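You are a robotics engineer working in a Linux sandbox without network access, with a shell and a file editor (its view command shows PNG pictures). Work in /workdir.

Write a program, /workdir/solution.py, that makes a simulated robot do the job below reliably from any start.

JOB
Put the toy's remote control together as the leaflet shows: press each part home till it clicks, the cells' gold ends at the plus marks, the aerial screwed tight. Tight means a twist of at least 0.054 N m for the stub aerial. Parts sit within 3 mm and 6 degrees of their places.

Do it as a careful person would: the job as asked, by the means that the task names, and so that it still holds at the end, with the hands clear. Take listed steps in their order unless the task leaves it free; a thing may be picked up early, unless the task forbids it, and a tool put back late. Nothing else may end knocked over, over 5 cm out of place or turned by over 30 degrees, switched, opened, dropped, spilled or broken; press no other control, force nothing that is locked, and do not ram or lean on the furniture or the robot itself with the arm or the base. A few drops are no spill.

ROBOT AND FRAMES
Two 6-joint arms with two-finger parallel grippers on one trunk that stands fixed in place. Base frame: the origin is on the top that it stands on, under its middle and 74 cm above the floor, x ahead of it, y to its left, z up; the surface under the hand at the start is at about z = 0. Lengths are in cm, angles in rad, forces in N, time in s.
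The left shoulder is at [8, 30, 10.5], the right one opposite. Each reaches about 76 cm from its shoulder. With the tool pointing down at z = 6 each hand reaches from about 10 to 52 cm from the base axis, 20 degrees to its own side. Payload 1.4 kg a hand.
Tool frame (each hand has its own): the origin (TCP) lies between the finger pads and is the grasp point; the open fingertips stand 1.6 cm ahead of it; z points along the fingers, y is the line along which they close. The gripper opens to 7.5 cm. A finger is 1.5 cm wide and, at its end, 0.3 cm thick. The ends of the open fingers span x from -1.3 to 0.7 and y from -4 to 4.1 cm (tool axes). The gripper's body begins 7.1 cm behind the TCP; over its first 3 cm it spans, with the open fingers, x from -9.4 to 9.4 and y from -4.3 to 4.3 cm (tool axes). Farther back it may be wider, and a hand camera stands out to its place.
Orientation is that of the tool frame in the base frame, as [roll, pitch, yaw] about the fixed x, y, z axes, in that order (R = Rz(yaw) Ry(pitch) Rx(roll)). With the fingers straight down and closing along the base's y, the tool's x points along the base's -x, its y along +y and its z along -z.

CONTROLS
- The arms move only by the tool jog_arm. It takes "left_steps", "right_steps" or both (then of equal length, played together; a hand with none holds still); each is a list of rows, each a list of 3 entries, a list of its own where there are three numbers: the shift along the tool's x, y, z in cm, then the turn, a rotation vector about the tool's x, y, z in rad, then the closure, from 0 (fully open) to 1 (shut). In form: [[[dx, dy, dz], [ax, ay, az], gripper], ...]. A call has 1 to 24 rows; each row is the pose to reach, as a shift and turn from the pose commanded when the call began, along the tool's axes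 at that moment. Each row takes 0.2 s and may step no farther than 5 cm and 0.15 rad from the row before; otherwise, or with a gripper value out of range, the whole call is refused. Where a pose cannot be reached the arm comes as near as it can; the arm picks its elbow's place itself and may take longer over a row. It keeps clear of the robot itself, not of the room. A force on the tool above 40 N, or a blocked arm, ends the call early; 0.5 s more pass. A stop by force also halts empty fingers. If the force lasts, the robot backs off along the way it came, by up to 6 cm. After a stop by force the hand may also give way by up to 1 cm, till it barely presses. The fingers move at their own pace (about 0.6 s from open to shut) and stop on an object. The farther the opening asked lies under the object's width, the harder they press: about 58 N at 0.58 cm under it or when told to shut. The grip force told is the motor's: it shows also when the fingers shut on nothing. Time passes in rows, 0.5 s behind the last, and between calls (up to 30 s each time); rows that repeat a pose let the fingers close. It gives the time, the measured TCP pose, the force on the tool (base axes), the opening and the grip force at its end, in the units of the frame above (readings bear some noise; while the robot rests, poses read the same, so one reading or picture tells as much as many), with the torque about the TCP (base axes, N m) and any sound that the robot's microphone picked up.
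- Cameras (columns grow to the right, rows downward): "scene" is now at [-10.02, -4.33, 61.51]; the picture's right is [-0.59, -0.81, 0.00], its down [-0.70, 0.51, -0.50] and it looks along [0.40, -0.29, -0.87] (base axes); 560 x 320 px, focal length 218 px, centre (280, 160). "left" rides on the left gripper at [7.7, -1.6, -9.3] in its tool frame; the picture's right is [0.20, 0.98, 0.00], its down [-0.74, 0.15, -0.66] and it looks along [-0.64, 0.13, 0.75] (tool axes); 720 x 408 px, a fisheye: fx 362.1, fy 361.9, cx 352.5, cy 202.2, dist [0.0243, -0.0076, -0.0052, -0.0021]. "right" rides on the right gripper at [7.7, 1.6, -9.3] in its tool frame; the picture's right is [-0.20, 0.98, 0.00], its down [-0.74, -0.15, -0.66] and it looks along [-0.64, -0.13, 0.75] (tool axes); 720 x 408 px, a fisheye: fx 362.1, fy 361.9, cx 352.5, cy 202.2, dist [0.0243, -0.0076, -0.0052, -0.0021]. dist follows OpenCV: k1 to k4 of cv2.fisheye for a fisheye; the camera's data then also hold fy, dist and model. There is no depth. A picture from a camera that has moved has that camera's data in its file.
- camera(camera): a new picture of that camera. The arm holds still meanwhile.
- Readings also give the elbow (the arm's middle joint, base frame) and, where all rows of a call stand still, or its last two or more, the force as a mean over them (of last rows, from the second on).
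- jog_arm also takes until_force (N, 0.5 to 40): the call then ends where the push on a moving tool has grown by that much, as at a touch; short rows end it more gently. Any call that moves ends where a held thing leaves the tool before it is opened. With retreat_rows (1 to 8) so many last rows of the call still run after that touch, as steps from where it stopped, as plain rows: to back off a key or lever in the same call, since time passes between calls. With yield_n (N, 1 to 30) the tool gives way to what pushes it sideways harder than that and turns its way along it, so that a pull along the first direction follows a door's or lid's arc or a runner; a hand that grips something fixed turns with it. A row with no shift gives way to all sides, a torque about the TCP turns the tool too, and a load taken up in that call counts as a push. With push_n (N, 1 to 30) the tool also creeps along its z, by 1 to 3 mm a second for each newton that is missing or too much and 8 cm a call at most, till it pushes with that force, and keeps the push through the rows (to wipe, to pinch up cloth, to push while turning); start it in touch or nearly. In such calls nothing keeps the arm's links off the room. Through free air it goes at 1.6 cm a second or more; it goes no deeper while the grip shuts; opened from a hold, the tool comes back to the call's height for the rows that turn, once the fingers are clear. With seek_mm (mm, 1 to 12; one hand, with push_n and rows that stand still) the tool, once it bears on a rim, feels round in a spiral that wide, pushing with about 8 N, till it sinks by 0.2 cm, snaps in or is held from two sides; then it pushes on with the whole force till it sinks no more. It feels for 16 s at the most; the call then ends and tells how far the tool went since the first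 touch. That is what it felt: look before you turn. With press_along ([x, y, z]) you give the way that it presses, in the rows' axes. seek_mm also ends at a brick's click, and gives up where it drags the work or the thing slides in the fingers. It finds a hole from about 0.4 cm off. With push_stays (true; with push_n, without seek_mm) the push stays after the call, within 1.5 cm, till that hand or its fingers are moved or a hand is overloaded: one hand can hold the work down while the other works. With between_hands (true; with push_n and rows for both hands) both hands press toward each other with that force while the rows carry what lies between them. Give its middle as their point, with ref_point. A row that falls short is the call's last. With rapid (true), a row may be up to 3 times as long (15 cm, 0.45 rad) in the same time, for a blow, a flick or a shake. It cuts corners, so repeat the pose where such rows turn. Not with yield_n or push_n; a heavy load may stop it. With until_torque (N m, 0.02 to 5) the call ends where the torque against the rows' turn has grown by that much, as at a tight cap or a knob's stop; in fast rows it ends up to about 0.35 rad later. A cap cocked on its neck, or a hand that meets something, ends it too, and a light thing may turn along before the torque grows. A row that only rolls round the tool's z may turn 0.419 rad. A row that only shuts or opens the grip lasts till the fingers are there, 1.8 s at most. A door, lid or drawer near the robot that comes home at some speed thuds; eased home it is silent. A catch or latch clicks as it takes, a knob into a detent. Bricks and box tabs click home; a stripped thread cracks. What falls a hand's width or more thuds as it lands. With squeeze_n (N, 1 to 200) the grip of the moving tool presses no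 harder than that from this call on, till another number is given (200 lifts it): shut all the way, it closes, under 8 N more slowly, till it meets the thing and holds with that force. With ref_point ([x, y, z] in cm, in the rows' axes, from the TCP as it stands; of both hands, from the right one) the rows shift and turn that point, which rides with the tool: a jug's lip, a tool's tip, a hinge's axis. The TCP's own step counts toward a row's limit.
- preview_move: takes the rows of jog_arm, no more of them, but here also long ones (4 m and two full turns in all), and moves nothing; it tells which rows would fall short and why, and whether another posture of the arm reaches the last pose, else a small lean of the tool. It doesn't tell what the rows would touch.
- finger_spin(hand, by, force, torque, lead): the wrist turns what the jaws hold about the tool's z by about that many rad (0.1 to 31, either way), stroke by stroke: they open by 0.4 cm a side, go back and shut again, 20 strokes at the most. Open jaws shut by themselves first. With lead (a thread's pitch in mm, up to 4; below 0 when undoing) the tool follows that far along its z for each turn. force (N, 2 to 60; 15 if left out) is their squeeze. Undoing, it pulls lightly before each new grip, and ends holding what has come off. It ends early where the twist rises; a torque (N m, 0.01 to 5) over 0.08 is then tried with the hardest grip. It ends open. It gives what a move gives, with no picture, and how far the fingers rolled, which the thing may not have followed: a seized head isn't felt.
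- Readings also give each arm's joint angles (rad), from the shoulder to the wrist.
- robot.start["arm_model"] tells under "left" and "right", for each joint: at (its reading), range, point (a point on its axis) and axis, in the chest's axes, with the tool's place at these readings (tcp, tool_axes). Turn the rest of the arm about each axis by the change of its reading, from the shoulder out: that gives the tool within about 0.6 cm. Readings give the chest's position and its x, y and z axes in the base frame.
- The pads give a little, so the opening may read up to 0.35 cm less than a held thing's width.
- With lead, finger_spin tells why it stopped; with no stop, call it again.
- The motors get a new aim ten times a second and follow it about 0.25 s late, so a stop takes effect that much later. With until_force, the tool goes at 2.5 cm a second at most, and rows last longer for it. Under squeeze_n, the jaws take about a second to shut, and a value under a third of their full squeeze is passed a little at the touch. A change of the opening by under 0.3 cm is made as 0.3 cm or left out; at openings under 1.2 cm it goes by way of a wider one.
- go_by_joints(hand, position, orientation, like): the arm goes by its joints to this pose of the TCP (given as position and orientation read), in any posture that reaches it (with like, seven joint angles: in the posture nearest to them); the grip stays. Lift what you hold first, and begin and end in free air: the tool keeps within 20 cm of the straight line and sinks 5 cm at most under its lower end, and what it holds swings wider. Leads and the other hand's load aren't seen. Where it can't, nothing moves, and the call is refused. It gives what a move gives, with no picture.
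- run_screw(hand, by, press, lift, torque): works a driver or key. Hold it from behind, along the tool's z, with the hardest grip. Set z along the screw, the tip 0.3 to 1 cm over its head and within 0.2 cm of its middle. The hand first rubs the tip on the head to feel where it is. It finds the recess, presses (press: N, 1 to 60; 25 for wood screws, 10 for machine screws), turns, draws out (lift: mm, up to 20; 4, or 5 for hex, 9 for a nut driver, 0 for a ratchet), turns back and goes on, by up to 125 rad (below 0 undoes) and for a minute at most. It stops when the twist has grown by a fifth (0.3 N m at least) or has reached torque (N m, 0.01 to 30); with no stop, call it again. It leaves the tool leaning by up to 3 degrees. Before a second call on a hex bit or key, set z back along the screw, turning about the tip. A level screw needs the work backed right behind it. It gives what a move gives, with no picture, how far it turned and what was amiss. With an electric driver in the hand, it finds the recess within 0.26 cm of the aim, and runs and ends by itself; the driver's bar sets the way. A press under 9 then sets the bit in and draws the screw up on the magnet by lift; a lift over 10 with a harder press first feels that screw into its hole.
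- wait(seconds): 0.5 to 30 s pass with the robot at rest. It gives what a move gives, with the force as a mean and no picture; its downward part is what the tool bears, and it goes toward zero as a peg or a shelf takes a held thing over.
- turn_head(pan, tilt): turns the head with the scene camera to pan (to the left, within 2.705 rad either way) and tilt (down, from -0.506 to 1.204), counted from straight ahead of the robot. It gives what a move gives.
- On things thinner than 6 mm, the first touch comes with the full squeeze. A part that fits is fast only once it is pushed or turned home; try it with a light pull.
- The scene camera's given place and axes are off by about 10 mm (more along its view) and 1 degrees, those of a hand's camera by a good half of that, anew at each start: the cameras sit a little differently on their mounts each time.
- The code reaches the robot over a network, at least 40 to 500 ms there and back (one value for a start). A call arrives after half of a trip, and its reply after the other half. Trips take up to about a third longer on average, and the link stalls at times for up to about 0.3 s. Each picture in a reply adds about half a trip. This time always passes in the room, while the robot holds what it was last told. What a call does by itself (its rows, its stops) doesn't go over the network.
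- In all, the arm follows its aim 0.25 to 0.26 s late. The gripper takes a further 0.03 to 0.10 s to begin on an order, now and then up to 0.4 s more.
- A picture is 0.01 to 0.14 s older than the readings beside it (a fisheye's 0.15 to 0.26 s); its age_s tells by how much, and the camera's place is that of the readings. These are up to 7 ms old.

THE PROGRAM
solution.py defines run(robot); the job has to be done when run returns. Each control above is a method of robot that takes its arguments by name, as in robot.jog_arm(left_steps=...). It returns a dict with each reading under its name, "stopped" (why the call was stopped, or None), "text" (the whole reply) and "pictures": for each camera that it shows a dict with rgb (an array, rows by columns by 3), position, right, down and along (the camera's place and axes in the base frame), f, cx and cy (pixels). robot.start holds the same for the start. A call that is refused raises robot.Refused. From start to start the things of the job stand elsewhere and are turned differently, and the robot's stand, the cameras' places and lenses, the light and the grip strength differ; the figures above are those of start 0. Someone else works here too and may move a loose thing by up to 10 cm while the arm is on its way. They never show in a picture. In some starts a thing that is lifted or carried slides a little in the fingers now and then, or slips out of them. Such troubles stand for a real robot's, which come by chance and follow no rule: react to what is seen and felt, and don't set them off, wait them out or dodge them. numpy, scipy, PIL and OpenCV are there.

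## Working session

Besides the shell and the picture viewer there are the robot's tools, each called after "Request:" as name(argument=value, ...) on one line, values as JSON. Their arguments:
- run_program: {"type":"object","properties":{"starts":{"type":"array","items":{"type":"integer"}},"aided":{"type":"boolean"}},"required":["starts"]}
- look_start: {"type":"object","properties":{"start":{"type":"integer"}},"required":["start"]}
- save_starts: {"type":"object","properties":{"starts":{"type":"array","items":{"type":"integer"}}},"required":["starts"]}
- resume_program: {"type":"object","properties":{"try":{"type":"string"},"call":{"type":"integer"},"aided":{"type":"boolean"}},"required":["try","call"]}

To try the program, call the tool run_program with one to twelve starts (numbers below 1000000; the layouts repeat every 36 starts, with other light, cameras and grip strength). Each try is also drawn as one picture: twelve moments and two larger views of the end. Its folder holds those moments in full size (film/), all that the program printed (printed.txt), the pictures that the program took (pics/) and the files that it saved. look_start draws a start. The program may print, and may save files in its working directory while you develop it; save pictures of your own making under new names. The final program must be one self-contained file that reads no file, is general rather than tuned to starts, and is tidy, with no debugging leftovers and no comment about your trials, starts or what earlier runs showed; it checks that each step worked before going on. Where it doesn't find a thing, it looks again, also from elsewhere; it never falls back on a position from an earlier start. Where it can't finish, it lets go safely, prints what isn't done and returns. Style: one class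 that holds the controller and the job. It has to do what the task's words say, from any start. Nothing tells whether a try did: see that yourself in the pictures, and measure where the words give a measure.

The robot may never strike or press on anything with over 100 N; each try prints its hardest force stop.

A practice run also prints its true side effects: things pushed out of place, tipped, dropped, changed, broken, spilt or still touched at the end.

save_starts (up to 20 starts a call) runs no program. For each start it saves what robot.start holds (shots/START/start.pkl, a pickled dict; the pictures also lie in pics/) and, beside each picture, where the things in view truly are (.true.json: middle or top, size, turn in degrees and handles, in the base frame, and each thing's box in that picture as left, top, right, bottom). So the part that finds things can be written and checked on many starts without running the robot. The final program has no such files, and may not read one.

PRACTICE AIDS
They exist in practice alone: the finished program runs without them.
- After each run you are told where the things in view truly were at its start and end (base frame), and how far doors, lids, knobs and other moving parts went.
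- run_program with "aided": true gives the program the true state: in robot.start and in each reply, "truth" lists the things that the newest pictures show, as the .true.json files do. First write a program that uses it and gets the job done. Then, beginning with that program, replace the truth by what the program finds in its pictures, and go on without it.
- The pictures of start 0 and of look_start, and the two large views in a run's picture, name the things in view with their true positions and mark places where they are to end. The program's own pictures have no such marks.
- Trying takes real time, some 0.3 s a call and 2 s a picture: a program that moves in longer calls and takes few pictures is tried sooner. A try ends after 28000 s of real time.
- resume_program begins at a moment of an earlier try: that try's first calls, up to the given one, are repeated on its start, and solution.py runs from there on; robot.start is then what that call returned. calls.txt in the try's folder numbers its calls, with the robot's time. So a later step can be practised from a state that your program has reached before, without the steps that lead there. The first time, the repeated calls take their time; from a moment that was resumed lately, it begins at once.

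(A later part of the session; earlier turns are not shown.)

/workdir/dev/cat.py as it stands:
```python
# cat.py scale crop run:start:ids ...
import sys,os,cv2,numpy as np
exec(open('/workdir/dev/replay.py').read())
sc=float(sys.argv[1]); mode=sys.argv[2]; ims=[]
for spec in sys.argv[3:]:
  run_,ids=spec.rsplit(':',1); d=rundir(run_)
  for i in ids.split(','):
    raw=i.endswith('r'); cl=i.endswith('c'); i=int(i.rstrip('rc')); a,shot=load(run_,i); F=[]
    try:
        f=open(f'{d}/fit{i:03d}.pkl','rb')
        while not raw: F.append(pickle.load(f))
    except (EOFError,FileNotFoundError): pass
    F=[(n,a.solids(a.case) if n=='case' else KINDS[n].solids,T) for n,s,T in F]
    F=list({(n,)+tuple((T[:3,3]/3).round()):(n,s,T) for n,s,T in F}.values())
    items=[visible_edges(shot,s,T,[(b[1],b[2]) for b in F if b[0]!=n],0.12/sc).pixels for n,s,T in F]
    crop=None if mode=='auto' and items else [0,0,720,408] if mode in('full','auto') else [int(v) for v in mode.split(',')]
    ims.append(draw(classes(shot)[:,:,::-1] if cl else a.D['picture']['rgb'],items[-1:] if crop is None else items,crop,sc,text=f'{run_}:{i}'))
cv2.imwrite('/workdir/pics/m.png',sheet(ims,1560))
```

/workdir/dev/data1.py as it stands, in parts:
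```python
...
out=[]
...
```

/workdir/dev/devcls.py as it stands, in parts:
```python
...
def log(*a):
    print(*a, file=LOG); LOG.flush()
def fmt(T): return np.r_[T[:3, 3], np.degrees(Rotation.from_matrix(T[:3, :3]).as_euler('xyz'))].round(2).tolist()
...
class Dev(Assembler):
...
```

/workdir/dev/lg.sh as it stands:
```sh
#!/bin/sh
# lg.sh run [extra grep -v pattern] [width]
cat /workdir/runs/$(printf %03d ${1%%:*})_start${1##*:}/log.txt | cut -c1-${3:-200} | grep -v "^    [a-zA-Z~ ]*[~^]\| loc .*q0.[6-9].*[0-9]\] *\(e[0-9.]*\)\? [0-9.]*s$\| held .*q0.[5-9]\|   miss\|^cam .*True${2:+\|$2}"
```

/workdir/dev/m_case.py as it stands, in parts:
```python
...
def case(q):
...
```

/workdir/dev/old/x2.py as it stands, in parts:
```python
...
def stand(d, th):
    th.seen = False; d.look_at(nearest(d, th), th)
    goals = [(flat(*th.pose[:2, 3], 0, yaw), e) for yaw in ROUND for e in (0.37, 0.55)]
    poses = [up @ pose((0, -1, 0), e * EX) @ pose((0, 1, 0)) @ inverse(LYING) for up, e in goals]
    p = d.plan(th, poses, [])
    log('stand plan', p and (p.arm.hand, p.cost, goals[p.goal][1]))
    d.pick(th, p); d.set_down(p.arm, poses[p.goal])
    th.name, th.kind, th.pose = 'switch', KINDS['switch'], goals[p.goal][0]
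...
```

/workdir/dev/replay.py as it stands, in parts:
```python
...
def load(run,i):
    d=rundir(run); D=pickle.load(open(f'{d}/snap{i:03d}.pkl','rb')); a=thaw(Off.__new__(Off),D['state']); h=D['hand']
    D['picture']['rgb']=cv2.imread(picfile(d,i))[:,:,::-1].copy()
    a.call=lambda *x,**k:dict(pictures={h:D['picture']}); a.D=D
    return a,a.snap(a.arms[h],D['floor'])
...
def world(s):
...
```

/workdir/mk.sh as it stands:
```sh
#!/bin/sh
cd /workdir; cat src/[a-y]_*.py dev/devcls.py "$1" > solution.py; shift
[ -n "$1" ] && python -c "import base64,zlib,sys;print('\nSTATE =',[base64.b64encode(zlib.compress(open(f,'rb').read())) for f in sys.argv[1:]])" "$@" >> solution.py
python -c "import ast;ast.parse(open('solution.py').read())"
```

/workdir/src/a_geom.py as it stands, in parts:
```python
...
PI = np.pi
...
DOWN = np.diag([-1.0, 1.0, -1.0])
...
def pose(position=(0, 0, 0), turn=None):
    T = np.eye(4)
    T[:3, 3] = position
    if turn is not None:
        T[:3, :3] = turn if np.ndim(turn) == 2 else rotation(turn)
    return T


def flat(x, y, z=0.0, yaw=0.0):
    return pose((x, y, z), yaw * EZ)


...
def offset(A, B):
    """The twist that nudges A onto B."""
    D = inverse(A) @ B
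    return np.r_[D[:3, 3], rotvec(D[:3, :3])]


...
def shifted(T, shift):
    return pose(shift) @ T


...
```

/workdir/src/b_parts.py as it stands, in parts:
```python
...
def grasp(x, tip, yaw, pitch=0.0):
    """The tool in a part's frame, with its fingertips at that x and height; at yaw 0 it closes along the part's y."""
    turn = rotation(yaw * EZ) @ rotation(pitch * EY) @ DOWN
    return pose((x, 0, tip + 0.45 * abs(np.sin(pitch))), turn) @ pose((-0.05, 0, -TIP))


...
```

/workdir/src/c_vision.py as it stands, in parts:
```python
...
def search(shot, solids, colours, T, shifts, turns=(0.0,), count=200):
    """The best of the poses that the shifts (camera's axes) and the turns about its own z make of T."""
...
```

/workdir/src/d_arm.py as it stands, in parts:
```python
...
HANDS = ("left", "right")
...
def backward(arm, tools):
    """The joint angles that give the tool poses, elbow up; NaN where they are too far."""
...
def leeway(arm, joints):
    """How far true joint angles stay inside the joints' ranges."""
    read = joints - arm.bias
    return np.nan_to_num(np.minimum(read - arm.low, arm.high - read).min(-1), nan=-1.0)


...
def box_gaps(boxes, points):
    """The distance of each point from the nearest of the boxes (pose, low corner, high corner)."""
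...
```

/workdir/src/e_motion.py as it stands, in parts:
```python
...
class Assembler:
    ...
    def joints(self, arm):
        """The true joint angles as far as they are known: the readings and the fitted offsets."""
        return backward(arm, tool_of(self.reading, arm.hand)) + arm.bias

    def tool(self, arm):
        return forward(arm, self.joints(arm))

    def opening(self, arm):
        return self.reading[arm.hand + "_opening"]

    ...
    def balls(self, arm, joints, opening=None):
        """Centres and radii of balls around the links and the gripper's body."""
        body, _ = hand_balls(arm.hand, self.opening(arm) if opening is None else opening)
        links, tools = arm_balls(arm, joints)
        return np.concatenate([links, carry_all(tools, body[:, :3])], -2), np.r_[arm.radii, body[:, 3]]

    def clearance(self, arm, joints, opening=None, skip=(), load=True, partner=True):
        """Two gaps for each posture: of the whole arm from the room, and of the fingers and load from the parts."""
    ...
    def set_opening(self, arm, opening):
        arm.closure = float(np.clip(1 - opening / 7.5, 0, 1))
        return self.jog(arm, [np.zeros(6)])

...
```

```bash
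cd /workdir; cat src/d_arm.py | sed -n 1,176p; cat > /tmp/a.py <<'E'
exec(open('/workdir/dev/replay.py').read())
a,shot=load('42:108',564)
for h,arm in a.arms.items():
    j=a.joints(arm); print(h,fmt(a.tool(arm)),np.round(j,2),a.opening(arm),a.clearance(arm,j[None]))
print(fmt(a.case.pose))
E
python /tmp/a.py
```

```text
# ---------------------------------------------------------------- the arms

HANDS = ("left", "right")
JOINTS = [0, 1, 3, 4, 5, 6]
AXES = np.array([EZ, EY, EY, EY, -EX, -EZ])
STIFFNESS = np.array([8000, 8000, 8000, 1000, 1000, 1000])  # N cm per rad


def turns_about(axis, angles):
    cross = np.cross(np.eye(3), axis)
    angles = np.asarray(angles, float)[..., None, None]
    return np.eye(3) + np.sin(angles) * cross + (1 - np.cos(angles)) * cross @ cross


def link_motions(points, axes, changes):
    """How each link moves when the joints turn by the changes; any leading axes are kept."""
    motions, total = [], np.eye(4)
    for point, axis, angles in zip(points, axes, np.moveaxis(changes, -1, 0)):
        step = np.zeros(np.shape(angles) + (4, 4))
        step[..., :3, :3] = turns_about(axis, angles)
        step[..., :3, 3] = point - step[..., :3, :3] @ point
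        step[..., 3, 3] = 1
        total = total @ step
        motions.append(total)
    return np.stack(motions, -3)


def arm_of(model, chest):
    """An arm's geometry, taken at the posture in which it points ahead with the tool straight down."""
    at = np.array(model["at"])[JOINTS]
    ranges = np.array(model["range"])[JOINTS]
    home = np.array([0, at[1], at[2], PI - at[1] - at[2], PI / 2, 0])
    points = np.array(model["point"])[JOINTS] + chest
    motions = link_motions(points, unit(np.array(model["axis"])[JOINTS]), home - at)
    points = np.array([carry(motion, point) for motion, point in zip(motions, points)])
    tool = pose(carry(motions[5], np.array(model["tcp"]) + chest), DOWN)
    points[:, 1] = tool[1, 3] = points[0, 1]
    points[4] = points[5] = points[5, 0], points[0, 1], points[4, 2]
    shoulder, elbow, wrist, centre = points[1:5]
    corner = elbow + 6 * rotation(-1.33 * EY) @ unit(wrist - elbow)
    balls = [(0, shoulder - 1.5 * EZ, 4.5)]
    balls += [(1, shoulder + share * (elbow - shoulder), radius)
              for share, radius in ((0.07, 4.1), (0.2, 3.4), (0.35, 3.4), (0.5, 3.4), (0.65, 3.6), (0.8, 4.0), (1, 5.0))]
    balls += [(2, corner + share * (wrist - corner), 4.2) for share in (0, 0.2, 0.4, 0.6, 0.8)]
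    balls += [(3, wrist, 4.2), (3, centre + 5 * EX, 4.0), (4, centre, 4.0)]
    links, centres, radii = map(np.array, zip(*balls))
    return Rec(home=home, points=points, tool=tool, low=ranges[:, 0], high=ranges[:, 1],
               links=links, centres=centres, radii=radii, bias=np.zeros(6))


def forward(arm, joints):
    return link_motions(arm.points, AXES, joints - arm.home)[..., 5, :, :] @ arm.tool


def backward(arm, tools):
    """The joint angles that give the tool poses, elbow up; NaN where they are too far."""
    base, shoulder, elbow, wrist, centre = arm.points[:5]
    spot = tools[..., :3, :3] @ carry(inverse(arm.tool), centre) + tools[..., :3, 3] - base
    yaw = np.arctan2(spot[..., 1], spot[..., 0])
    M = turns_about(EZ, -yaw) @ tools[..., :3, :3] @ DOWN
    pitch = np.arctan2(M[..., 0, 2], M[..., 2, 2])
    lean, roll = np.arcsin(np.clip(M[..., 1, 2], -1, 1)), -np.arctan2(M[..., 1, 0], M[..., 1, 1])
    upper, fore, last, start = [v[2] + 1j * v[0] for v in (elbow - shoulder, wrist - elbow, centre - wrist, shoulder - base)]
    goal = spot[..., 2] + 1j * np.hypot(spot[..., 0], spot[..., 1]) - start - last * np.exp(1j * pitch)
    cosine = (abs(goal) ** 2 - abs(upper) ** 2 - abs(fore) ** 2) / (2 * abs(upper * fore))
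    bend = np.where(abs(cosine) <= 1, np.arccos(np.clip(cosine, -1, 1)), np.nan) - np.angle(fore / upper)
    with np.errstate(invalid="ignore"):
        swing = np.angle(goal / (upper + fore * np.exp(1j * bend)))
    return arm.home + np.stack([yaw, swing, bend, wrap(pitch - swing - bend), lean, roll], -1)


def leeway(arm, joints):
    """How far true joint angles stay inside the joints' ranges."""
    read = joints - arm.bias
    return np.nan_to_num(np.minimum(read - arm.low, arm.high - read).min(-1), nan=-1.0)


def jacobian(arm, joints, point):
    """Shift of a point that rides with the tool and turn of the tool, in the base's axes, for each joint."""
    motions = link_motions(arm.points, AXES, joints - arm.home)
    axes = np.einsum("kij,kj->ki", motions[:, :3, :3], AXES)
    pivots = np.einsum("kij,kj->ki", motions[:, :3, :3], arm.points) + motions[:, :3, 3]
    return np.c_[np.cross(axes, point - pivots), axes].T


def tool_of(reading, hand):
    return pose(reading[hand + "_position"], Rotation.from_euler("xyz", reading[hand + "_orientation"]).as_matrix())


def hand_balls(hand, opening):
    """Balls (centre and radius, in the tool's frame) around the gripper and its camera, and along the fingers."""
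    side = 1 if hand == "right" else -1
    body = [(-4.4, 0, -13, 3.8), (7.9, 1.6 * side, -9.6, 2.0), (4.6, side, -11, 1.5), (1.5, 0.5 * side, -11.5, 1.8)]
    body += [(x, y, -9, 2.6) for x in (-7, -4.2, -1.4) for y in (-2.4, 2.4)]
    fingers = []
    for y in (1, -1):
        body += [(x, y * (opening / 2 + 1.3), -5.8, 1.6) for x in (-5.6, -3.2, -0.6)]
        for z, radius in ((1.45, 0.15), (1.0, 0.2), (0.4, 0.25), (-0.3, 0.3), (-1.2, 0.4), (-2.3, 0.6), (-3.7, 0.9)):
            far = -0.4 - 0.9 * (TIP - z)
            fingers += [(x, y * (opening / 2 + radius), z, radius) for x in np.linspace(far + radius, 0.72 - radius, 4)]
    return np.array(body), np.array(fingers)


def arm_balls(arm, joints):
    motions = link_motions(arm.points, AXES, joints - arm.home)
    links = motions[..., arm.links, :, :]
    return (links[..., :3, :3] @ arm.centres[..., None])[..., 0] + links[..., :3, 3], motions[..., 5, :, :] @ arm.tool


def carry_all(poses, points):
    return points @ np.swapaxes(poses[..., :3, :3], -1, -2) + poses[..., None, :3, 3]


def box_gaps(boxes, points):
    """The distance of each point from the nearest of the boxes (pose, low corner, high corner)."""
    gaps = np.full(points.shape[:-1], np.inf)
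    for T, low, high in boxes:
        beyond = abs(carry(inverse(T), points) - np.add(high, low) / 2) - np.subtract(high, low) / 2
        gaps = np.minimum(gaps, np.linalg.norm(np.maximum(beyond, 0), axis=-1) + np.minimum(beyond.max(-1), 0))
    return gaps


def ball_gaps(centres, radii, others, other_radii):
    return (np.linalg.norm(centres[..., :, None, :] - others[..., None, :, :], axis=-1)
            - radii[:, None] - other_radii).min((-1, -2))


def glide(start, goal, count):
    """Poses on the straight way between two poses, the first one left out."""
    turn = rotvec(goal[:3, :3] @ start[:3, :3].T)
    return np.array([pose(start[:3, 3] + share * (goal[:3, 3] - start[:3, 3]), rotation(share * turn) @ start[:3, :3])
                     for share in np.arange(1, count + 1) / count])


def paced(poses, stride):
    """Rows along a dense path that keep within a row's limits and begin and end gently."""
    steps = np.array([offset(a, b) for a, b in zip(poses, poses[1:])])
    effort = np.maximum(np.linalg.norm(steps[:, :3], axis=1) / stride, np.linalg.norm(steps[:, 3:], axis=1) / 0.13)
    total = np.r_[0, np.cumsum(effort + 1e-9)]
    count = int(np.ceil(total[-1] + min(total[-1], 1.5)))
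    pace = np.minimum(1, (np.minimum(np.arange(count), np.arange(count)[::-1]) + 1) / 2.5)
    rows = []
    for along in np.cumsum(pace) / pace.sum() * total[-1]:
        k = min(np.searchsorted(total, along) - 1, len(steps) - 1)
        rows.append(nudge(poses[k], steps[k] * (along - total[k]) / (total[k + 1] - total[k])))
    return rows


def solve_biases(arms, sightings):
    """Fits the arms' joint offsets to the sightings of parts that lie flat; gives their covariance."""
    groups = sorted({s.group for s in sightings})
    size = 12 + 3 * len(groups)
    lying = {}
    for _ in range(3):
        H = np.diag(np.r_[np.full(12, 0.035 ** -2), np.full(size - 12, 1e-3)])
        pull = np.r_[np.concatenate([arms[h].bias for h in HANDS]) * 0.035 ** -2, np.zeros(size - 12)]
        for s in reversed(sightings):
            joints = s.joints + arms[s.hand].bias
            seen = forward(arms[s.hand], joints) @ s.in_tool
            rest = lying.setdefault(s.group, flat(*seen[:2, 3], s.height, yaw_of(seen)))
            miss = offset(rest, seen)
            J = np.zeros((6, size))
            first = 6 * HANDS.index(s.hand)
            J[:, first:first + 6] = np.kron(np.eye(2), rest[:3, :3].T) @ jacobian(arms[s.hand], joints, seen[:3, 3])
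            J[[0, 1, 5], 12 + 3 * groups.index(s.group) + np.arange(3)] = -1
            weight = s.information / (1 + miss @ s.information @ miss / 30)
            H += J.T @ weight @ J
            pull += J.T @ weight @ miss
        step = -np.linalg.solve(H, pull)
        for k, hand in enumerate(HANDS):
            arms[hand].bias = arms[hand].bias + step[6 * k:6 * k + 6]
        for group, (x, y, yaw) in zip(groups, step[12:].reshape(-1, 3)):
            lying[group] = lying[group] @ flat(x, y, 0, yaw)
    return np.linalg.inv(H)[:12, :12]
left [35.78, 35.82, 24.93, -179.94, 42.47, -168.49] [ 0.19 -0.3   1.71  0.99  1.57 -0.01] 2.39 (array([10.94]), array([23.33]))
right [11.65, 1.53, 6.03, 179.59, 1.32, 0.16] [ 1.52  0.2   1.86  1.09  1.55 -1.62] 1.28 (array([1.76]), array([0.66]))
[16.23, -3.58, 0.09, -0.51, 0.37, 120.18]
```

```bash
cd /workdir; cat dev/x_prev.py; ls runs | grep -i "03[0-9]\|04[0-1]" | cut -c1-3 | uniq | tr '\n' ' '; cat dev/mock.py | head -120
```

```text
def run(robot):
    d = Dev(robot); rng = np.random.default_rng(0); out = []
    for hand in HANDS:
        arm = d.arms[hand]; arm.caution = 0
        for opening in (2.5, 5.0):
            d.set_opening(arm, opening); n = 0
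            while n < 220:
                r, b = rng.uniform(5, 14), rng.uniform(-0.6, 0.6)
                T = flat(*(arm.points[0, :2] + r * np.array([np.cos(b), np.sin(b)])), rng.choice([0, 0, 2, 4]), b + rng.uniform(-2.2, 2.2)) @ pose(turn=(rng.uniform(-.3, .3), 0, 0)) @ grasp(0, 0.3, 0, rng.uniform(-0.9, 0.9))
                q = backward(arm, T)
                if leeway(arm, q) < 0.02: continue
                room = d.clearance(arm, q[None], opening, partner=False)[0][0]
                if not -5 < room < 2.5: continue
                out1 = shifted(T, 9 * np.array([np.cos(b), np.sin(b), 0.3]))
                if leeway(arm, backward(arm, out1)) < 0.0: continue
                n += 1; T0 = d.tool(arm)
                rows = [offset(T0, X) for X in (out1, T)]
                try: text = robot.preview_move(**{hand + '_steps': [[r[:3].tolist(), r[3:].tolist(), arm.closure] for r in rows]})['text']
                except robot.Refused as e: text = 'REFUSED ' + str(e)
                out.append((hand, opening, q, T, room, text))
    pickle.dump((out, d.arms), open('prev.pkl', 'wb'))
030 031 032 033 034 035 036 037 038 039 040 041 # local kinematic stand-in for the robot (no physics): mock.py start [program]
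import sys,os,pickle,json,time
import numpy as np
os.makedirs('/tmp/mock',exist_ok=True)
START=int(sys.argv[1]); PROG=sys.argv[2] if len(sys.argv)>2 else '/workdir/solution.py'
wd=f'/tmp/mock/{START}'; os.system(f'rm -rf {wd}; mkdir -p {wd}'); os.chdir(wd)
exec(compile(open(PROG).read(),PROG,'exec'))
NAMES={'remote control case': 'case', 'parts rest': 'rest', 'circuit board': 'board', 'lever switch': 'lying switch', 'horn button': 'button', 'radio module': 'module','face cover': 'face cover', 'lever knob': 'knob', 'stub aerial': 'aerial', 'battery cell': 'cell', 'battery cover': 'battery cover'}
def layout(s):
    f='/workdir/dev/layouts.json'
    if os.path.exists(f): return json.load(open(f))[s%36]
    seen={}
    for c in ['scene','right','left']:
        for t in json.load(open(f'/workdir/shots/{s}/pics/000_{c}.true.json'))['things']: seen[(t['name'],tuple(t['centre']))]=t
    return list(seen.values())
SEATZ={'board':1.17,'switch':1.33,'button':1.33,'module':1.33,'face cover':1.15,'knob':3.1,'aerial':3.0,'cell':1.36,'battery cover':1.15}
class Mock:
    class Refused(Exception): pass
    def __init__(s,n):
        st=pickle.load(open(f'/workdir/shots/{n}/start.pkl','rb')); s.st=st; s.t=0; s.truth=layout(n); s.n=0
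        s.arms={h:arm_of(st['arm_model'][h],np.array(st['chest position'])) for h in HANDS}
        s.T={h:tool_of(st,h) for h in HANDS}; s.open={h:7.5 for h in HANDS}; s.held={h:None for h in HANDS}
        X,NOM=pickle.load(open('/workdir/dev/fing.pkl','rb'))[1:]
        s.mount={}
        for h in HANDS:
            a=Rec(hand=h); me=Rec(reading=st,opening=lambda a:7.5); Assembler.calibrate_camera(me,a,st['pictures'][h]); s.mount[h]=a.mount; setattr(s,'white'+h,a.white)
        s.obj=[]
        for t in s.truth:
            k=NAMES.get(t['name'])
            if k: s.obj.append(Rec(name=k,full=t['name'],on=None,T=flat(*t['centre'][:2],{'board':1.5,'aerial':.6,'cell':t['centre'][2]}.get(k,0),np.radians(t['yaw']))))
        s.case=[o for o in s.obj if o.name=='case'][0]
        s.start=dict(st,truth=s.truth); s.turned=0
        for k in ('knob','cell','lying switch','button'):
            while sum(o.name==k for o in s.obj)<SMALL.count(k): s.obj.append(Rec(name=k,on=None,T=flat(17,-37+5*len(s.obj)%3,.69*(k=='cell'))))
    def reply(s,**k):
        r=dict(stopped=None,text='t: 0',t=s.t)
        for h in HANDS:
            r.update({h+'_position':s.T[h][:3,3].round(2).tolist(),h+'_orientation':Rotation.from_matrix(s.T[h][:3,:3]).as_euler('xyz').round(3).tolist(),h+'_opening':round(s.open[h],2),h+'_ft_force':[0,0,0],h+'_torque':[0,0,.1*(s.turned>25.5)],h+'_gripper_force':0})
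        r.update(k); return r
    def jog_arm(s,left_steps=None,right_steps=None,**k):
        out={}
        for h,rows in (('left',left_steps),('right',right_steps)):
            if not rows: continue
            if len(rows)>24: raise s.Refused('rows')
            T0=s.T[h]; prev=T0
            for d,a,g in rows:
                T=T0@pose(d,np.array(a,float)); o=offset(prev,T)
                if np.linalg.norm(o[:3])>5 or np.linalg.norm(o[3:])>(0.15 if np.linalg.norm(o[3:5])>1e-3 else 0.419) or not 0<=g<=1: raise s.Refused(f'step {o}')
                if leeway(s.arms[h],backward(s.arms[h],T))<-0.005: out['text']='out of reach'; break
                prev=s.T[h]=T; s.t+=.2
            if s.held[h]: s.held[h][0].T=T@s.held[h][1]; s.follow()
            want=7.5*(1-g)
            if s.held[h] and want>s.open[h]+.05:
                o=s.held[h][0]; s.held[h]=None; s.release(o)
            if not s.held[h]:
                if want<s.open[h]:
                    for o in s.obj:
                        K=KINDS[o.name]; p=carry(inverse(o.T)@T,(0,0,1.4))
                        if o.name!='rest' and (o.on is None or o.name=='aerial') and (p>K.low-.1).all() and (p<K.high+.1).all():
                            w=GRASPS[o.name][0].width
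                            if want<w<s.open[h]+.1: s.held[h]=(o,inverse(T)@o.T); want=w-.1; break
                s.open[h]=want
            if 'bear' in [f.name for f in __import__('traceback').extract_stack()]:
                out['text']='heard: snap'; s.turned+=max(0,wrap(yaw_of(T0)-yaw_of(T))); T=s.T[h]=pose(T0[:3,3],T[:3,:3])
                if s.held[h]: s.held[h][0].T=T@s.held[h][1]
            if k.get('push_n'):
                low=lambda S,T:carry(T,np.vstack([np.vstack([x.low,x.high]) for x in S]))[:,2].min()
                gap=low(finger_solids(s.open[h]),T)-.16; rel=carry(inverse(s.case.T)@T,(0,0,1.6)); over=abs(rel[0])<7.5 and abs(rel[1])<3.1
                if s.held[h]:
                    o=s.held[h][0]; gap=min(gap,low(KINDS[o.name].solids,o.T))
                    if over and o is not s.case: gap=o.T[2,3]-SEATZ.get(o.name,0); out['text']='heard: snap'*(k['push_n']>10)
                elif any(o.name in('board','aerial') and o.on is None and np.linalg.norm(o.T[:2,3]-T[:2,3])<3 for o in s.obj): gap-=1.66 if T[2,3]>3.1 else .6
                elif over and s.open[h]<6: gap=min(gap-2.1,2); out['text']='heard: snap'*(k['push_n']>10)
                T=s.T[h]=shifted(T,-gap*EZ)
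                if s.held[h]: s.held[h][0].T=T@s.held[h][1]; s.follow()
        return s.reply(**out)
    def follow(s):
        for o in s.obj:
            if o.on is not None: o.T=s.case.T@o.on
    def release(s,o):
        rel=inverse(s.case.T)@o.T
        if o.name=='lying switch' and abs(o.T[2,1])>.6: o.name='switch'; o.T=o.T@LYING; rel=inverse(s.case.T)@o.T
        if o is not s.case and abs(rel[0,3])<7.5 and abs(rel[1,3])<3.1: o.on=rel
        else: o.T=flat(*o.T[:2,3],.71*(o.name=='cell'),yaw_of(o.T)); s.follow()
    def wait(s,seconds): return s.reply()
    def turn_head(s,**k): return s.reply()
    def camera(s,camera):
        if camera=='scene': return dict(stopped=None,text='',pictures=s.st['pictures'],truth=[])
        if os.environ.get('BLIND'): return dict(stopped=None,text='',pictures={camera:None},truth=[])
        h=camera; p=dict(s.st['pictures'][h]); lens=lens_of(p); C=s.T[h]@s.mount[h]; V=inverse(C)
        rays=rays_of(lens,pixel_grid(lens).reshape(-1,2))
        sc=[(KINDS[o.name].solids+([block(x+1,CELL_ROW,.5,.5,.26,.27,RED) for x in (2.81,-2.81)] if o.name=='case' else []),V@o.T) for o in s.obj if np.linalg.norm(o.T[:3,3]-C[:3,3])<60]+[(finger_solids(s.open[h]),inverse(s.mount[h]))]
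        d,tag,nr,b=cast(sc,rays); tone=np.array([[t[1:4] for t in TONES if t[0]==k][0] for k in range(9)])[tag]
        L=tone[:,0]+np.where(b>=0,0.35*((nr@C[:3,:3].T)@unit((.3,.2,1))-1),0); g=L-(tone[:,1]+tone[:,2])/3
        rgb=(np.exp(np.c_[g+tone[:,1],g,g+tone[:,2]])*getattr(s,'white'+h)-4).reshape(408,720,3)
        p['rgb']=np.clip(cv2.GaussianBlur(rgb,(0,0),.8)+np.random.randn(408,720,3),0,255).astype(np.uint8)
        return dict(stopped=None,text='',pictures={h:p},truth=[])
robot=Mock(START); t0=time.time(); run(robot); print('mock',START,'done in',round(time.time()-t0),'s; robot time',round(robot.t))
```

```bash
cd /workdir; cat > dev/x_prev2.py <<'E'
def run(robot):
    d = Dev(robot); rng = np.random.default_rng(0); out = []
    for hand in HANDS:
        arm = d.arms[hand]; arm.caution = 0
        for opening in (2.5,):
            d.set_opening(arm, opening); n = 0
            while n < 450:
                x, y = rng.uniform(2, 18), rng.uniform(-14, 14)
                T = flat(x, y, rng.choice([0, 2, 4, 7, 12, 18]), rng.uniform(-PI, PI)) @ pose(turn=(rng.uniform(-.3, .3), 0, 0)) @ grasp(0, 0.3, 0, rng.uniform(-0.6, 0.6) * rng.integers(2))
                q = backward(arm, T)
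                if leeway(arm, q) < 0.02: continue
                room, near = [v[0] for v in d.clearance(arm, q[None], opening, partner=False)]
                c, r = d.balls(arm, q[None], opening)
                g = (box_gaps(d.stand[:2], c[0]) - r).min()
                if not -1 < g < 6: continue
                out1 = shifted(T, (12, 0, 2))
                if leeway(arm, backward(arm, out1)) < 0.0: continue
                n += 1; T0 = d.tool(arm)
                mid = flat(28, np.sign(arm.points[0, 1]) * 10, 12) @ pose(turn=DOWN)
                rows = [offset(T0, X) for X in (mid, out1, T)]
                try: text = robot.preview_move(**{hand + '_steps': [[r[:3].tolist(), r[3:].tolist(), arm.closure] for r in rows]})['text']
                except robot.Refused as e: text = 'REFUSED ' + str(e)
                out.append((hand, opening, q, T, g, text))
    pickle.dump((out, d.arms), open('prev.pkl', 'wb'))
E
./mk.sh dev/x_prev2.py
```

```text
(no output)
```

Request:
run_program(starts=[0], aided=true)

```text
start 0: the program ran to its end; ended at 146 s after 902 calls; force stops 0; side effects: none; picture: runs/043_start0/film.png
truly, at the start (base frame, cm): remote control case middle [22.7, -13.3, 1.7], turned -19.0 degrees; horn button middle [35.5, -25.3, 0.9], turned -48.0 degrees; battery cell middle [19.0, 7.9, 0.7], turned 19.0 degrees; battery cell middle [29.1, 6.5, 1.3], turned -52.0 degrees; circuit board middle [35.7, 6.9, 2.0], turned -113.0 degrees; lever switch middle [18.0, -26.5, 1.0], turned 47.0 degrees; lever switch middle [29.7, -33.3, 1.0], turned -152.0 degrees; radio module middle [27.1, -43.7, 0.5], turned -19.0 degrees; face cover middle [15.3, -56.9, 0.7], turned 169.0 degrees; lever knob middle [23.8, -23.9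, 0.6], turned 22.0 degrees; stub aerial middle [27.4, 3.1, 4.2], turned -113.0 degrees; battery cover middle [42.3, -12.7, 0.6], turned 93.0 degrees; parts rest middle [32.4, 7.3, 0.8], turned -113.0 degrees; remote control leaflet middle [61.1, -8.8, 13.3], turned -91.0 degrees; core pin holder middle [31.0, 61.5, 1.0], turned -90.0 degrees
truly, at the end (base frame, cm): remote control case middle [22.7, -13.3, 1.7], turned -19.0 degrees; horn button middle [35.5, -25.3, 0.9], turned -48.0 degrees; battery cell middle [19.0, 7.9, 0.7], turned 19.0 degrees; battery cell middle [29.1, 6.5, 1.3], turned -52.0 degrees; circuit board middle [35.7, 6.9, 2.0], turned -113.0 degrees; lever switch middle [18.0, -26.5, 1.0], turned 47.0 degrees; lever switch middle [29.7, -33.3, 1.0], turned -152.0 degrees; radio module middle [27.1, -43.7, 0.5], turned -19.0 degrees; face cover middle [15.3, -56.9, 0.7], turned 169.0 degrees; lever knob middle [23.8, -23.9, 0.6], turned 22.0 degrees; stub aerial middle [27.4, 3.1, 4.2], turned -113.0 degrees; battery cover middle [42.3, -12.7, 0.6], turned 93.0 degrees; parts rest middle [32.4, 7.3, 0.8], turned -113.0 degrees; remote control leaflet middle [61.1, -8.8, 13.3], turned -91.0 degrees; core pin holder middle [31.0, 61.5, 1.0], turned -90.0 degrees
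```

```bash
cd /workdir; cat > /tmp/a.py <<'E'
exec(open('/workdir/dev/replay.py').read())
out,arms=pickle.load(open('runs/043_start0/prev.pkl','rb'))
import collections,re
print(collections.Counter(re.sub(r'[\d.]+','N',o[5])[:150] for o in out).most_common(8))
a=world(0)
rows=[]
for hand,op,q,T,g,text in out:
    arm=arms[hand]; c,r=a.balls(arm,q[None],op); c=c[0]
    m=re.search(r"row 3[^;]*?: ([^;]*);",text)
    bad='row 3' in text and 'body' in text
    if 'row 2' in text or 'row 1' in text: continue
    k=(box_gaps(a.stand[:2],c)-r).argmin()
    rows.append((g,bad,k,c[k],r[k],T[2,3],c,r))
G=np.array([r[0] for r in rows]); B=np.array([r[1] for r in rows])
for lo in np.arange(-1,6,.5): m=(G>=lo)&(G<lo+.5); print(lo,m.sum(),B[m].sum())
for r in sorted([r for r in rows if r[1]],key=lambda r:-r[0])[:15]: print(round(r[0],1),r[2],r[3].round(1),r[4],round(r[5],1))
pickle.dump(rows,open('/tmp/rows.pkl','wb'))
E
python /tmp/a.py
```

```text
[('every row is in reach', 782), ("left hand would fall short: row N (row N: the arm would meet the robot's body; short by N cm and N rad; no clear posture reaches the last pose from he", 49), ("right hand would fall short: row N (row N: the arm would meet the robot's body; short by N cm and N rad; no clear posture reaches the last pose from h", 40), ('right hand would fall short: row N, N (row N: joint N at its end (N is at the shoulder); short by N cm and N rad; another posture of the arm reaches t', 11), ('left hand would fall short: row N, N (row N: joint N at its end (N is at the shoulder); short by N cm and N rad; another posture of the arm reaches th', 4), ('left hand would fall short: row N, N (row N: joint N at its end (N is at the shoulder); short by N cm and N rad; no clear posture reaches the last pos', 3), ("right hand would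 fall short: row N (row N: the arm would meet the robot's body; short by N cm and N rad; another posture of the arm reaches the last p", 3), ("left hand would fall short: row N (row N: the arm would meet the robot's body; short by N cm and N rad; another posture of the arm reaches the last po", 2)]
-1.0 57 24
-0.5 51 22
0.0 50 15
0.5 60 14
1.0 52 6
1.5 62 2
2.0 70 5
2.5 64 2
3.0 75 1
3.5 86 1
4.0 61 1
4.5 65 1
5.0 61 0
5.5 64 0
5.0 20 [ 3.6 -9.4 15.4] 2.6 3.9
4.4 14 [  3.8 -10.2  20.8] 4.0 2.0
3.8 20 [-2.   8.9 16.4] 2.6 5.9
3.3 31 [5.4 2.3 9.7] 1.6 3.9
2.8 17 [-2.3  7.3 14.9] 2.0 3.9
2.6 25 [ 5.7  1.7 15.1] 2.6 5.9
2.5 28 [ 4.6 -2.7  7.9] 1.6 1.9
2.4 22 [ 4.8 -4.9 11.2] 2.6 1.9
2.3 14 [ 1.9 -8.6 22.4] 4.0 4.0
2.1 17 [-3.4 -6.6 13. ] 2.0 3.9
2.0 24 [ 5.1  2.6 14.9] 2.6 5.9
2.0 25 [ 5.1  1.  11.2] 2.6 1.9
1.9 28 [ 3.4 -4.5  7.5] 1.6 1.9
1.3 31 [ 3.4  2.4 12. ] 1.6 5.9
1.3 17 [3.8 2.9 5.8] 2.0 1.9
```

```bash
cd /workdir; cat > /tmp/a.py <<'E'
exec(open('/workdir/dev/replay.py').read())
rows=pickle.load(open('/tmp/rows.pkl','rb'))
C=np.array([r[6] for r in rows]); R=rows[0][7]; B=np.array([r[1] for r in rows])
out,arms=pickle.load(open('runs/043_start0/prev.pkl','rb'))
keep=[o for o in out if not('row 2' in o[5] or 'row 1' in o[5])]
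a=world(0)
room=np.array([a.clearance(a.arms[o[0]],o[2][None],2.5,partner=False)[0][0] for o in keep]); G=np.array([r[0] for r in rows])
ok=room>G-0.01
print(ok.sum(),(B&ok).sum())
for r,b,o in zip(rows,B,ok):
    if b and o and r[0]>0.3: print(round(r[0],1),r[2],r[3].round(1),r[4],round(r[5],1))
best=[]
for cx in np.arange(-6,2,.5):
  for hw in (0,1,2,3):
    d=(np.hypot(C[...,0]-cx,np.maximum(abs(C[...,1])-hw,0))-R).min(1)
    th=np.sort(d[B&ok])[-2]; best.append((((d<th)&~B&ok).sum(),cx,hw,th,np.sort(d[B&ok])[-1]))
print(sorted(best)[:6])
E
python /tmp/a.py
```

```text
792 91
1.1 17 [3.6 2.1 9.8] 2.0 1.9
1.2 20 [ 3.3 -5.1 11. ] 2.6 1.9
2.4 22 [ 4.8 -4.9 11.2] 2.6 1.9
2.1 17 [-3.4 -6.6 13. ] 2.0 3.9
0.5 21 [ 3.6  0.7 15.6] 2.6 5.9
0.5 17 [ 0.5 -5.   6.2] 2.0 1.9
1.0 25 [ 4.1 -2.2 14.8] 2.6 5.9
0.9 20 [ 4.   1.6 12. ] 2.6 3.8
0.6 17 [-2.6 -5.1 14.7] 2.0 5.8
0.7 20 [ 3.4  4.2 15.5] 2.6 3.9
0.5 24 [ 3.6  2.8 15.2] 2.6 5.9
0.4 22 [ 3.4 -3.1 15.8] 2.6 6.0
0.8 24 [ 3.8  3.  11.2] 2.6 3.9
0.3 20 [ 3.4 -1.1 10.2] 2.6 1.9
1.2 24 [ 4.3 -0.9 11.1] 2.6 1.9
0.9 31 [ 2.9  2.8 10. ] 1.6 3.9
0.7 20 [ 2.5  5.1 10.6] 2.6 1.9
0.8 11 [ 5.5  0.5 31.2] 4.2 1.9
0.8 17 [3.3 1.1 8.9] 2.0 3.9
1.3 31 [ 3.4  2.4 12. ] 1.6 5.9
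1.3 17 [3.8 2.9 5.8] 2.0 1.9
0.8 10 [ 5.5  2.7 30.3] 4.2 1.9
2.5 28 [ 4.6 -2.7  7.9] 1.6 1.9
2.6 25 [ 5.7  1.7 15.1] 2.6 5.9
0.3 17 [ 1.3 -4.7 15.5] 2.0 5.9
3.3 31 [5.4 2.3 9.7] 1.6 3.9
0.4 21 [ 3.5  0.7 12.2] 2.6 3.9
1.9 28 [ 3.4 -4.5  7.5] 1.6 1.9
0.6 24 [ 3.1  4.4 13.2] 2.6 3.9
1.3 25 [ 4.4 -0.1 13.2] 2.6 3.9
2.0 24 [ 5.1  2.6 14.9] 2.6 5.9
0.5 25 [ 3.6  1.1 11.2] 2.6 1.9
0.9 31 [3.  2.9 8.1] 1.6 1.8
0.5 23 [ 2.4  4.9 13.1] 2.6 3.9
2.3 14 [ 1.9 -8.6 22.4] 4.0 4.0
2.8 17 [-2.3  7.3 14.9] 2.0 3.9
2.0 25 [ 5.1  1.  11.2] 2.6 1.9
[(np.int64(326), np.float64(-0.5), 2, np.float64(3.6488064287438213), np.float64(4.294201076662942)), (np.int64(330), np.float64(0.5), 3, np.float64(2.5675303749501444), np.float64(3.2885506445791264)), (np.int64(331), np.float64(-2.0), 0, np.float64(5.580237685696214), np.float64(6.125889203463139)), (np.int64(336), np.float64(-1.0), 2, np.float64(4.064749639189264), np.float64(4.79375922104623)), (np.int64(339), np.float64(-1.5), 1, np.float64(4.851677925605271), np.float64(5.402482451277619)), (np.int64(339), np.float64(-1.0), 1, np.float64(4.4810075035701775), np.float64(4.911237197021153))]
```

```bash
cd /workdir; dev/lg.sh 42:109 "press c" | awk '/^STEP 10/{p=1} p' | cut -c1-150 | head -70
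```

```text
STEP 10 aerial CHECKPOINT 476
   plan c479 ('aerial', 'left', (0.47052021665922855), (0.47052021665922844))
   touch c487 -5.65 10.74 0.66 179.7 1.75 49.36 F 0.1 0.1 1.3 o 2.97
 loc 488 l aerial None 0.3s
   TROUBLE c488 the aerial is not where it was
      at sight:1409 < pick:1427 < fetch:1346 < bring:1834 < fit_part:1909
   plan c496 ('aerial', 'left', (0.49109098312330113), (0.49109098312330113))
   touch c506 -5.53 10.66 0.99 179.35 2.51 80.01 F 0.8 0.1 0.3 o 2.97
 loc 507 l aerial q0.59 s0.59 n196 [15.84, 4.51, 1.02, -2.52, -1.17, 0.18] e0.6 0.3s
   grip c512 1.24 52.0 [-0.1, -0.6, -0.6]
   hold c512 [0.02, 0.06, -0.2] [0.2, 0.2, -0.1]
   touch c525 6.75 1.13 3.29 -0.09 0.28 89.84 F 0.6 -0.4 3.1 o 1.24
 held 526 aerial () q0.47 s0.48 n94 d [-0.02, 0.0, 0.01] [0.1, -0.5, 0.5] open 1.24
   TAP c526 6.7 1.1 3.28 -0.5 -0.32 89.43 F 0.6 -0.4 3.1 o 1.24
      truth [([6.83, 1.26, 6.6], [3.0, 10.2], 53, 1)]
   touch c528 6.87 1.37 3.35 -0.17 -0.92 89.77 F 0.4 0.0 5.9 o 1.24
   TAP c529 6.65 1.07 3.37 -0.66 -0.71 89.38 F 0.4 0.0 5.9 o 1.24
      truth [([6.83, 1.26, 6.6], [3.0, 10.2], 53, 0)]
   touch c531 6.84 1.15 3.4 0.25 -0.1 90.07 F 1.0 -0.1 6.2 o 1.24
   TAP c532 6.63 1.06 3.39 -0.14 -0.14 89.36 F 1.0 -0.1 6.2 o 1.24
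      truth [([6.76, 1.2, 6.6], [3.0, 10.2], 53, 0)]
   touch c534 6.96 1.1 3.4 0.23 0.03 89.88 F 0.8 -0.7 4.4 o 1.24
 held 535 aerial () q0.49 s0.42 n83 d [-0.01, -0.0, -0.01] [-0.0, -0.5, -0.0] open 1.24
   TAP c535 6.63 1.05 3.41 -0.21 -0.22 89.48 F 0.8 -0.7 4.4 o 1.24
      truth [([6.76, 1.2, 6.6], [3.0, 10.2], 54, 0)]
   touch c537 6.87 1.17 3.41 -0.23 0.33 90.07 F 1.1 0.1 4.3 o 1.24
 held 538 aerial () q0.47 s0.43 n84 d [0.0, 0.01, -0.01] [-0.2, -0.3, -0.0] open 1.24
   TAP c538 6.63 1.05 3.42 -0.31 -0.28 90.42 F 1.1 0.1 4.3 o 1.24
      truth [([6.82, 1.28, 6.6], [3.0, 10.2], 54, 0)]
   touch c540 6.95 1.16 3.39 0.05 -0.06 90.03 F 0.8 -0.6 3.7 o 1.24
 held 541 aerial () q0.46 s0.39 n87 d [0.03, -0.01, -0.03] [0.1, 0.6, -0.0] open 1.24
   TAP c541 6.62 1.04 3.41 0.47 0.47 90.32 F 0.8 -0.6 3.7 o 1.24
      truth [([6.76, 1.2, 6.6], [3.0, 10.2], 54, 0)]
   touch c543 7.03 0.96 3.42 -0.52 0.1 90.43 F 0.6 0.1 3.2 o 1.24
 held 544 aerial () q0.48 s0.42 n89 d [-0.0, 0.01, -0.01] [-0.3, -0.1, 0.0] open 1.24
   TAP c544 6.62 1.04 3.45 -0.38 -0.34 91.35 F 0.6 0.1 3.2 o 1.24
      truth [([6.83, 1.26, 6.6], [3.0, 10.2], 55, 0)]
   touch c546 6.83 1.35 3.4 0.13 -0.11 89.64 F 0.6 -0.5 3.1 o 1.24
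 held 547 aerial () q0.43 s0.37 n88 d [0.06, -0.01, -0.03] [0.2, 0.8, -0.0] open 1.24
   TAP c547 6.59 1.02 3.43 0.7 0.58 91.07 F 0.6 -0.5 3.1 o 1.24
      truth [([6.77, 1.28, 6.6], [3.0, 10.2], 55, 0)]
   touch c549 6.96 1.04 3.4 -0.02 0.24 90.48 F 1.3 -0.2 3.7 o 1.24
   TAP c550 6.63 1.05 3.41 -0.61 -0.44 92.38 F 1.3 -0.2 3.7 o 1.24
      truth [([6.79, 1.26, 6.6], [3.0, 10.2], 56, 0)]
   touch c552 6.9 1.32 3.41 0.14 -0.35 89.57 F 1.1 -0.2 3.1 o 1.24
 held 553 aerial () q0.45 s0.40 n77 d [0.03, -0.0, -0.02] [0.1, -0.1, -0.4] open 1.24
   TAP c553 6.59 1.02 3.44 -0.01 -0.28 92.58 F 1.1 -0.2 3.1 o 1.24
      truth [([6.86, 1.22, 6.6], [3.0, 10.2], 56, 0)]
   touch c555 6.86 1.12 3.43 0.04 0.05 89.96 F 0.8 -0.6 3.9 o 1.24
 held 556 aerial () q0.48 s0.41 n87 d [-0.02, 0.0, -0.0] [-0.0, -0.1, -0.3] open 1.24
   TAP c556 6.62 1.05 3.41 0.0 -0.15 93.15 F 0.8 -0.6 3.9 o 1.24
      truth [([6.76, 1.26, 6.6], [3.0, 10.2], 56, 0)]
   touch c558 6.84 1.11 3.42 -0.28 0.31 90.07 F 1.1 -1.4 3.7 o 1.24
 held 559 aerial () q0.44 s0.40 n87 d [0.0, 0.0, -0.01] [-0.2, 0.1, -0.4] open 1.24
   TAP c559 6.64 1.07 3.38 -0.32 0.07 93.45 F 1.1 -1.4 3.7 o 1.24
      truth [([6.81, 1.36, 6.6], [3.0, 10.2], 56, 1)]
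   touch c561 6.81 1.14 3.37 -0.05 -0.18 89.84 F 1.7 0.4 2.7 o 1.24
 held 562 aerial () q0.43 s0.36 n89 d [0.04, -0.0, -0.02] [0.1, 0.6, -0.2] open 1.24
   TAP c562 6.59 1.02 3.45 0.47 0.2 93.78 F 1.7 0.4 2.7 o 1.24
      truth [([6.79, 1.17, 6.6], [3.0, 10.2], 56, 1)]
   touch c564 7.02 1.06 3.44 0.04 0.05 90.22 F 1.6 -0.4 3.9 o 1.24
   TAP c565 6.59 1.02 3.44 0.56 0.28 94.19 F 1.6 -0.4 3.9 o 1.24
      truth [([6.7, 1.23, 6.6], [3.0, 10.2], 56, 1)]
   TROUBLE c565 the aerial does not go onto its pins
      at insert:1535 < bring:1842 < fit_part:1909
   touch c573 11.8 -0.08 3.31 0.59 0.5 -12.95 F -4.9 -0.5 17.3 o 1.24
 loc 582 l aerial q0.56 s0.60 n77 [39.17, 3.2, 2.17, 0.65, 2.69, -6.6] e1.8 0.4s
   plan c582 ('aerial', 'left', (inf), (10.494361162182786))
   relay c582 ('right', (12.832107782020953), ([24.,  0.]))
 loc 586 r aerial None 0.1s
```

```bash
cd /workdir; for s in 108 109 110 113 114 117 118 119; do echo "== $s"; grep -h "loc .* aerial\|held .* aerial" runs/042_start$s/log.txt | awk '/loc/{printf "%s:%s,%s ", $2,$5,$6} /held/{n++; if(n<8) printf "H%s,%s ",$5,$6}' | cut -c1-420; echo; done
```

```text
== 108
44:q0.92,s0.68 46:q0.93,s0.66 48:q0.92,s0.76 50:q0.89,s0.66 58:q0.90,s0.58 60:q0.94,s0.68 62:q0.91,s0.61 64:q0.95,s0.62 68:q0.94,s0.65 516:q0.95,s0.73 521:q0.95,s0.74 525:q0.93,s0.71 529:None,0.3s 536:q0.95,s0.70 540:q0.96,s0.73 544:q0.95,s0.73 547:q0.56,s0.60 Hq0.60,s0.62 Hq0.69,s0.57 Hq0.70,s0.52 Hq0.69,s0.50 Hq0.45,s0.51 Hq0.58,s0.68 Hq0.48,s0.53 

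== 109
36:q0.96,s0.74 479:q0.93,s0.74 482:q0.95,s0.73 485:q0.92,s0.74 488:None,0.3s 496:q0.90,s0.75 499:q0.94,s0.72 502:q0.87,s0.66 507:q0.59,s0.59 Hq0.74,s0.67 Hq0.63,s0.55 Hq0.71,s0.56 Hq0.66,s0.58 Hq0.68,s0.58 Hq0.47,s0.48 Hq0.54,s0.45 582:q0.56,s0.60 586:None,0.1s 591:q0.48,s0.52 595:None,0.1s 597:None,0.1s 600:None,0.2s 603:q0.60,s0.56 608:None,0.2s 610:None,0.3s 613:None,0.2s 616:None,0.1s 691:q0.72,s0.54 693:None,0.1

== 110
37:q0.87,s0.61 39:q0.95,s0.62 43:q0.93,s0.63 55:q0.88,s0.62 57:q0.91,s0.55 61:q0.95,s0.68 63:q0.93,s0.67 69:q0.93,s0.66 71:q0.93,s0.70 490:q0.76,s0.66 493:q0.95,s0.64 496:q0.94,s0.66 500:q0.59,s0.64 Hq0.92,s0.73 Hq0.74,s0.69 Hq0.71,s0.64 Hq0.61,s0.55 

== 113
33:q0.91,s0.61 35:q0.93,s0.72 37:q0.93,s0.77 39:q0.87,s0.59 

== 114
32:q0.95,s0.58 34:q0.94,s0.68 36:q0.93,s0.77 38:q0.92,s0.56 44:q0.88,s0.75 46:q0.91,s0.67 48:q0.91,s0.75 50:q0.92,s0.65 52:q0.92,s0.60 56:q0.91,s0.70 62:q0.94,s0.73 618:q0.96,s0.71 621:q0.95,s0.73 624:q0.95,s0.73 627:q0.55,s0.57 Hq0.70,s0.77 Hq0.84,s0.76 Hq0.78,s0.74 Hq0.82,s0.73 Hq0.83,s0.73 Hq0.72,s0.68 

== 117
35:q0.89,s0.68 46:q0.93,s0.73 55:q0.93,s0.70 57:q0.90,s0.56 65:q0.94,s0.72 67:q0.94,s0.73 510:q0.91,s0.77 513:q0.97,s0.73 516:q0.95,s0.77 521:q0.61,s0.62 Hq0.84,s0.66 Hq0.71,s0.63 Hq0.67,s0.59 Hq0.78,s0.61 Hq0.60,s0.50 

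== 118
37:q0.86,s0.34 39:q0.95,s0.67 41:q0.91,s0.65 45:q0.94,s0.69 55:q0.91,s0.63 65:q0.92,s0.73 69:q0.88,s0.56 75:q0.74,s0.60 77:q0.89,s0.59 85:q0.94,s0.66 96:q0.96,s0.70 487:q0.95,s0.72 491:q0.95,s0.75 494:q0.94,s0.77 497:q0.59,s0.55 Hq0.86,s0.75 Hq0.85,s0.71 Hq0.87,s0.70 Hq0.79,s0.66 

== 119
37:q0.93,s0.68 39:q0.91,s0.65 48:None,0.0s 50:q0.78,s0.70 57:q0.85,s0.37 61:q0.95,s0.73 69:q0.96,s0.73 71:q0.84,s0.65 526:q0.96,s0.75 529:q0.95,s0.75 534:q0.93,s0.77 538:None,0.1s 543:q0.89,s0.73 546:q0.96,s0.73 549:q0.73,s0.63 552:None,0.2s 557:q0.95,s0.74 560:q0.94,s0.75 563:q0.94,s0.75 566:q0.45,s0.51 Hq0.93,s0.75 Hq0.78,s0.70 Hq0.70,s0.65 Hq0.68,s0.60 Hq0.67,s0.56 
```

```bash
cd /workdir; cat > /tmp/a.py <<'E'
import glob,re,numpy as np,collections
D=collections.defaultdict(list)
for f in sorted(glob.glob('runs/042_start*/log.txt')+glob.glob('runs/039_start*/log.txt')):
    L=open(f).read().split('\n')
    for i,l in enumerate(L):
        if l.startswith('   touch') and L[i+1].startswith(' loc') and 'None' not in L[i+1] and ' case ' not in L[i+1] and L[i-1].startswith(' loc'):
            g=lambda s:eval(re.search(r'\[.*\]',s).group())
            n=re.search(r'loc \d+ . (.*?) q',L[i+1]).group(1)
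            try: D[n].append((g(L[i+1])[2]-g(L[i-1])[2],float(l.split('F')[1].split()[2]),g(L[i+1])[2]))
            except Exception as e: pass
for n,v in D.items(): print(n,' '.join(f'{a:.2f}/{b:.0f}' for a,b,c in sorted(v)))
E
python /tmp/a.py; python dev/cat.py 2 260,40,450,260 42:108:525,529,547 42:109:488,507 42:119:538,552,566
```

```text
board -0.02/4 0.00/3 0.01/3 0.02/4 0.02/5 0.03/4 0.04/4 0.04/4 0.05/4 0.05/4 0.06/3 0.07/4 0.07/4 0.09/4 0.11/3 0.12/3 0.15/3
switch -0.15/4 -0.14/3 -0.13/3 -0.13/4 -0.12/4 -0.10/2 -0.10/2 -0.10/4 -0.08/3 -0.08/3 -0.07/4 -0.07/4 -0.06/2 -0.06/4 -0.04/3 -0.04/3 -0.04/3 -0.04/4 -0.04/4 -0.02/6 -0.02/4 -0.01/4 -0.01/4 0.01/4 0.01/4 0.02/4 0.03/3 0.03/3 0.04/2
button -0.18/6 -0.15/3 -0.14/2 -0.14/3 -0.10/2 -0.08/4 -0.02/0 0.10/3 0.11/1 0.17/3 0.21/5 0.35/0
module -0.10/4 -0.06/3 -0.04/4 -0.04/3 0.00/3 0.01/5 0.01/3 0.01/3 0.01/4 0.02/2 0.03/3 0.04/4 0.07/3
face cover -0.15/6 -0.13/5 -0.11/4 -0.11/4 -0.07/4 -0.06/3 -0.06/4 -0.05/4 -0.04/4 -0.04/3 -0.03/3 -0.03/4 -0.03/5 -0.02/1 -0.02/5 -0.02/4 -0.01/2
knob -0.14/4 0.00/4 0.07/4 0.08/3 0.09/3 0.11/2 0.12/3 0.12/4 0.18/3 0.20/4 0.20/3 0.21/4 0.22/4 0.26/2 0.26/3 0.27/3 0.31/3 0.34/2
aerial -0.30/1 -0.29/2 -0.22/4 -0.22/5 -0.20/3 -0.12/2 -0.10/3 -0.05/0
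cell 0.25/4 0.25/2 0.29/4 0.38/2 0.38/2 0.39/2 0.41/3 0.41/3 0.42/4 0.44/3 0.44/2 0.45/4 0.53/2 0.57/3 0.62/4
battery cover -0.06/6 -0.04/5 -0.01/4 0.15/1
```

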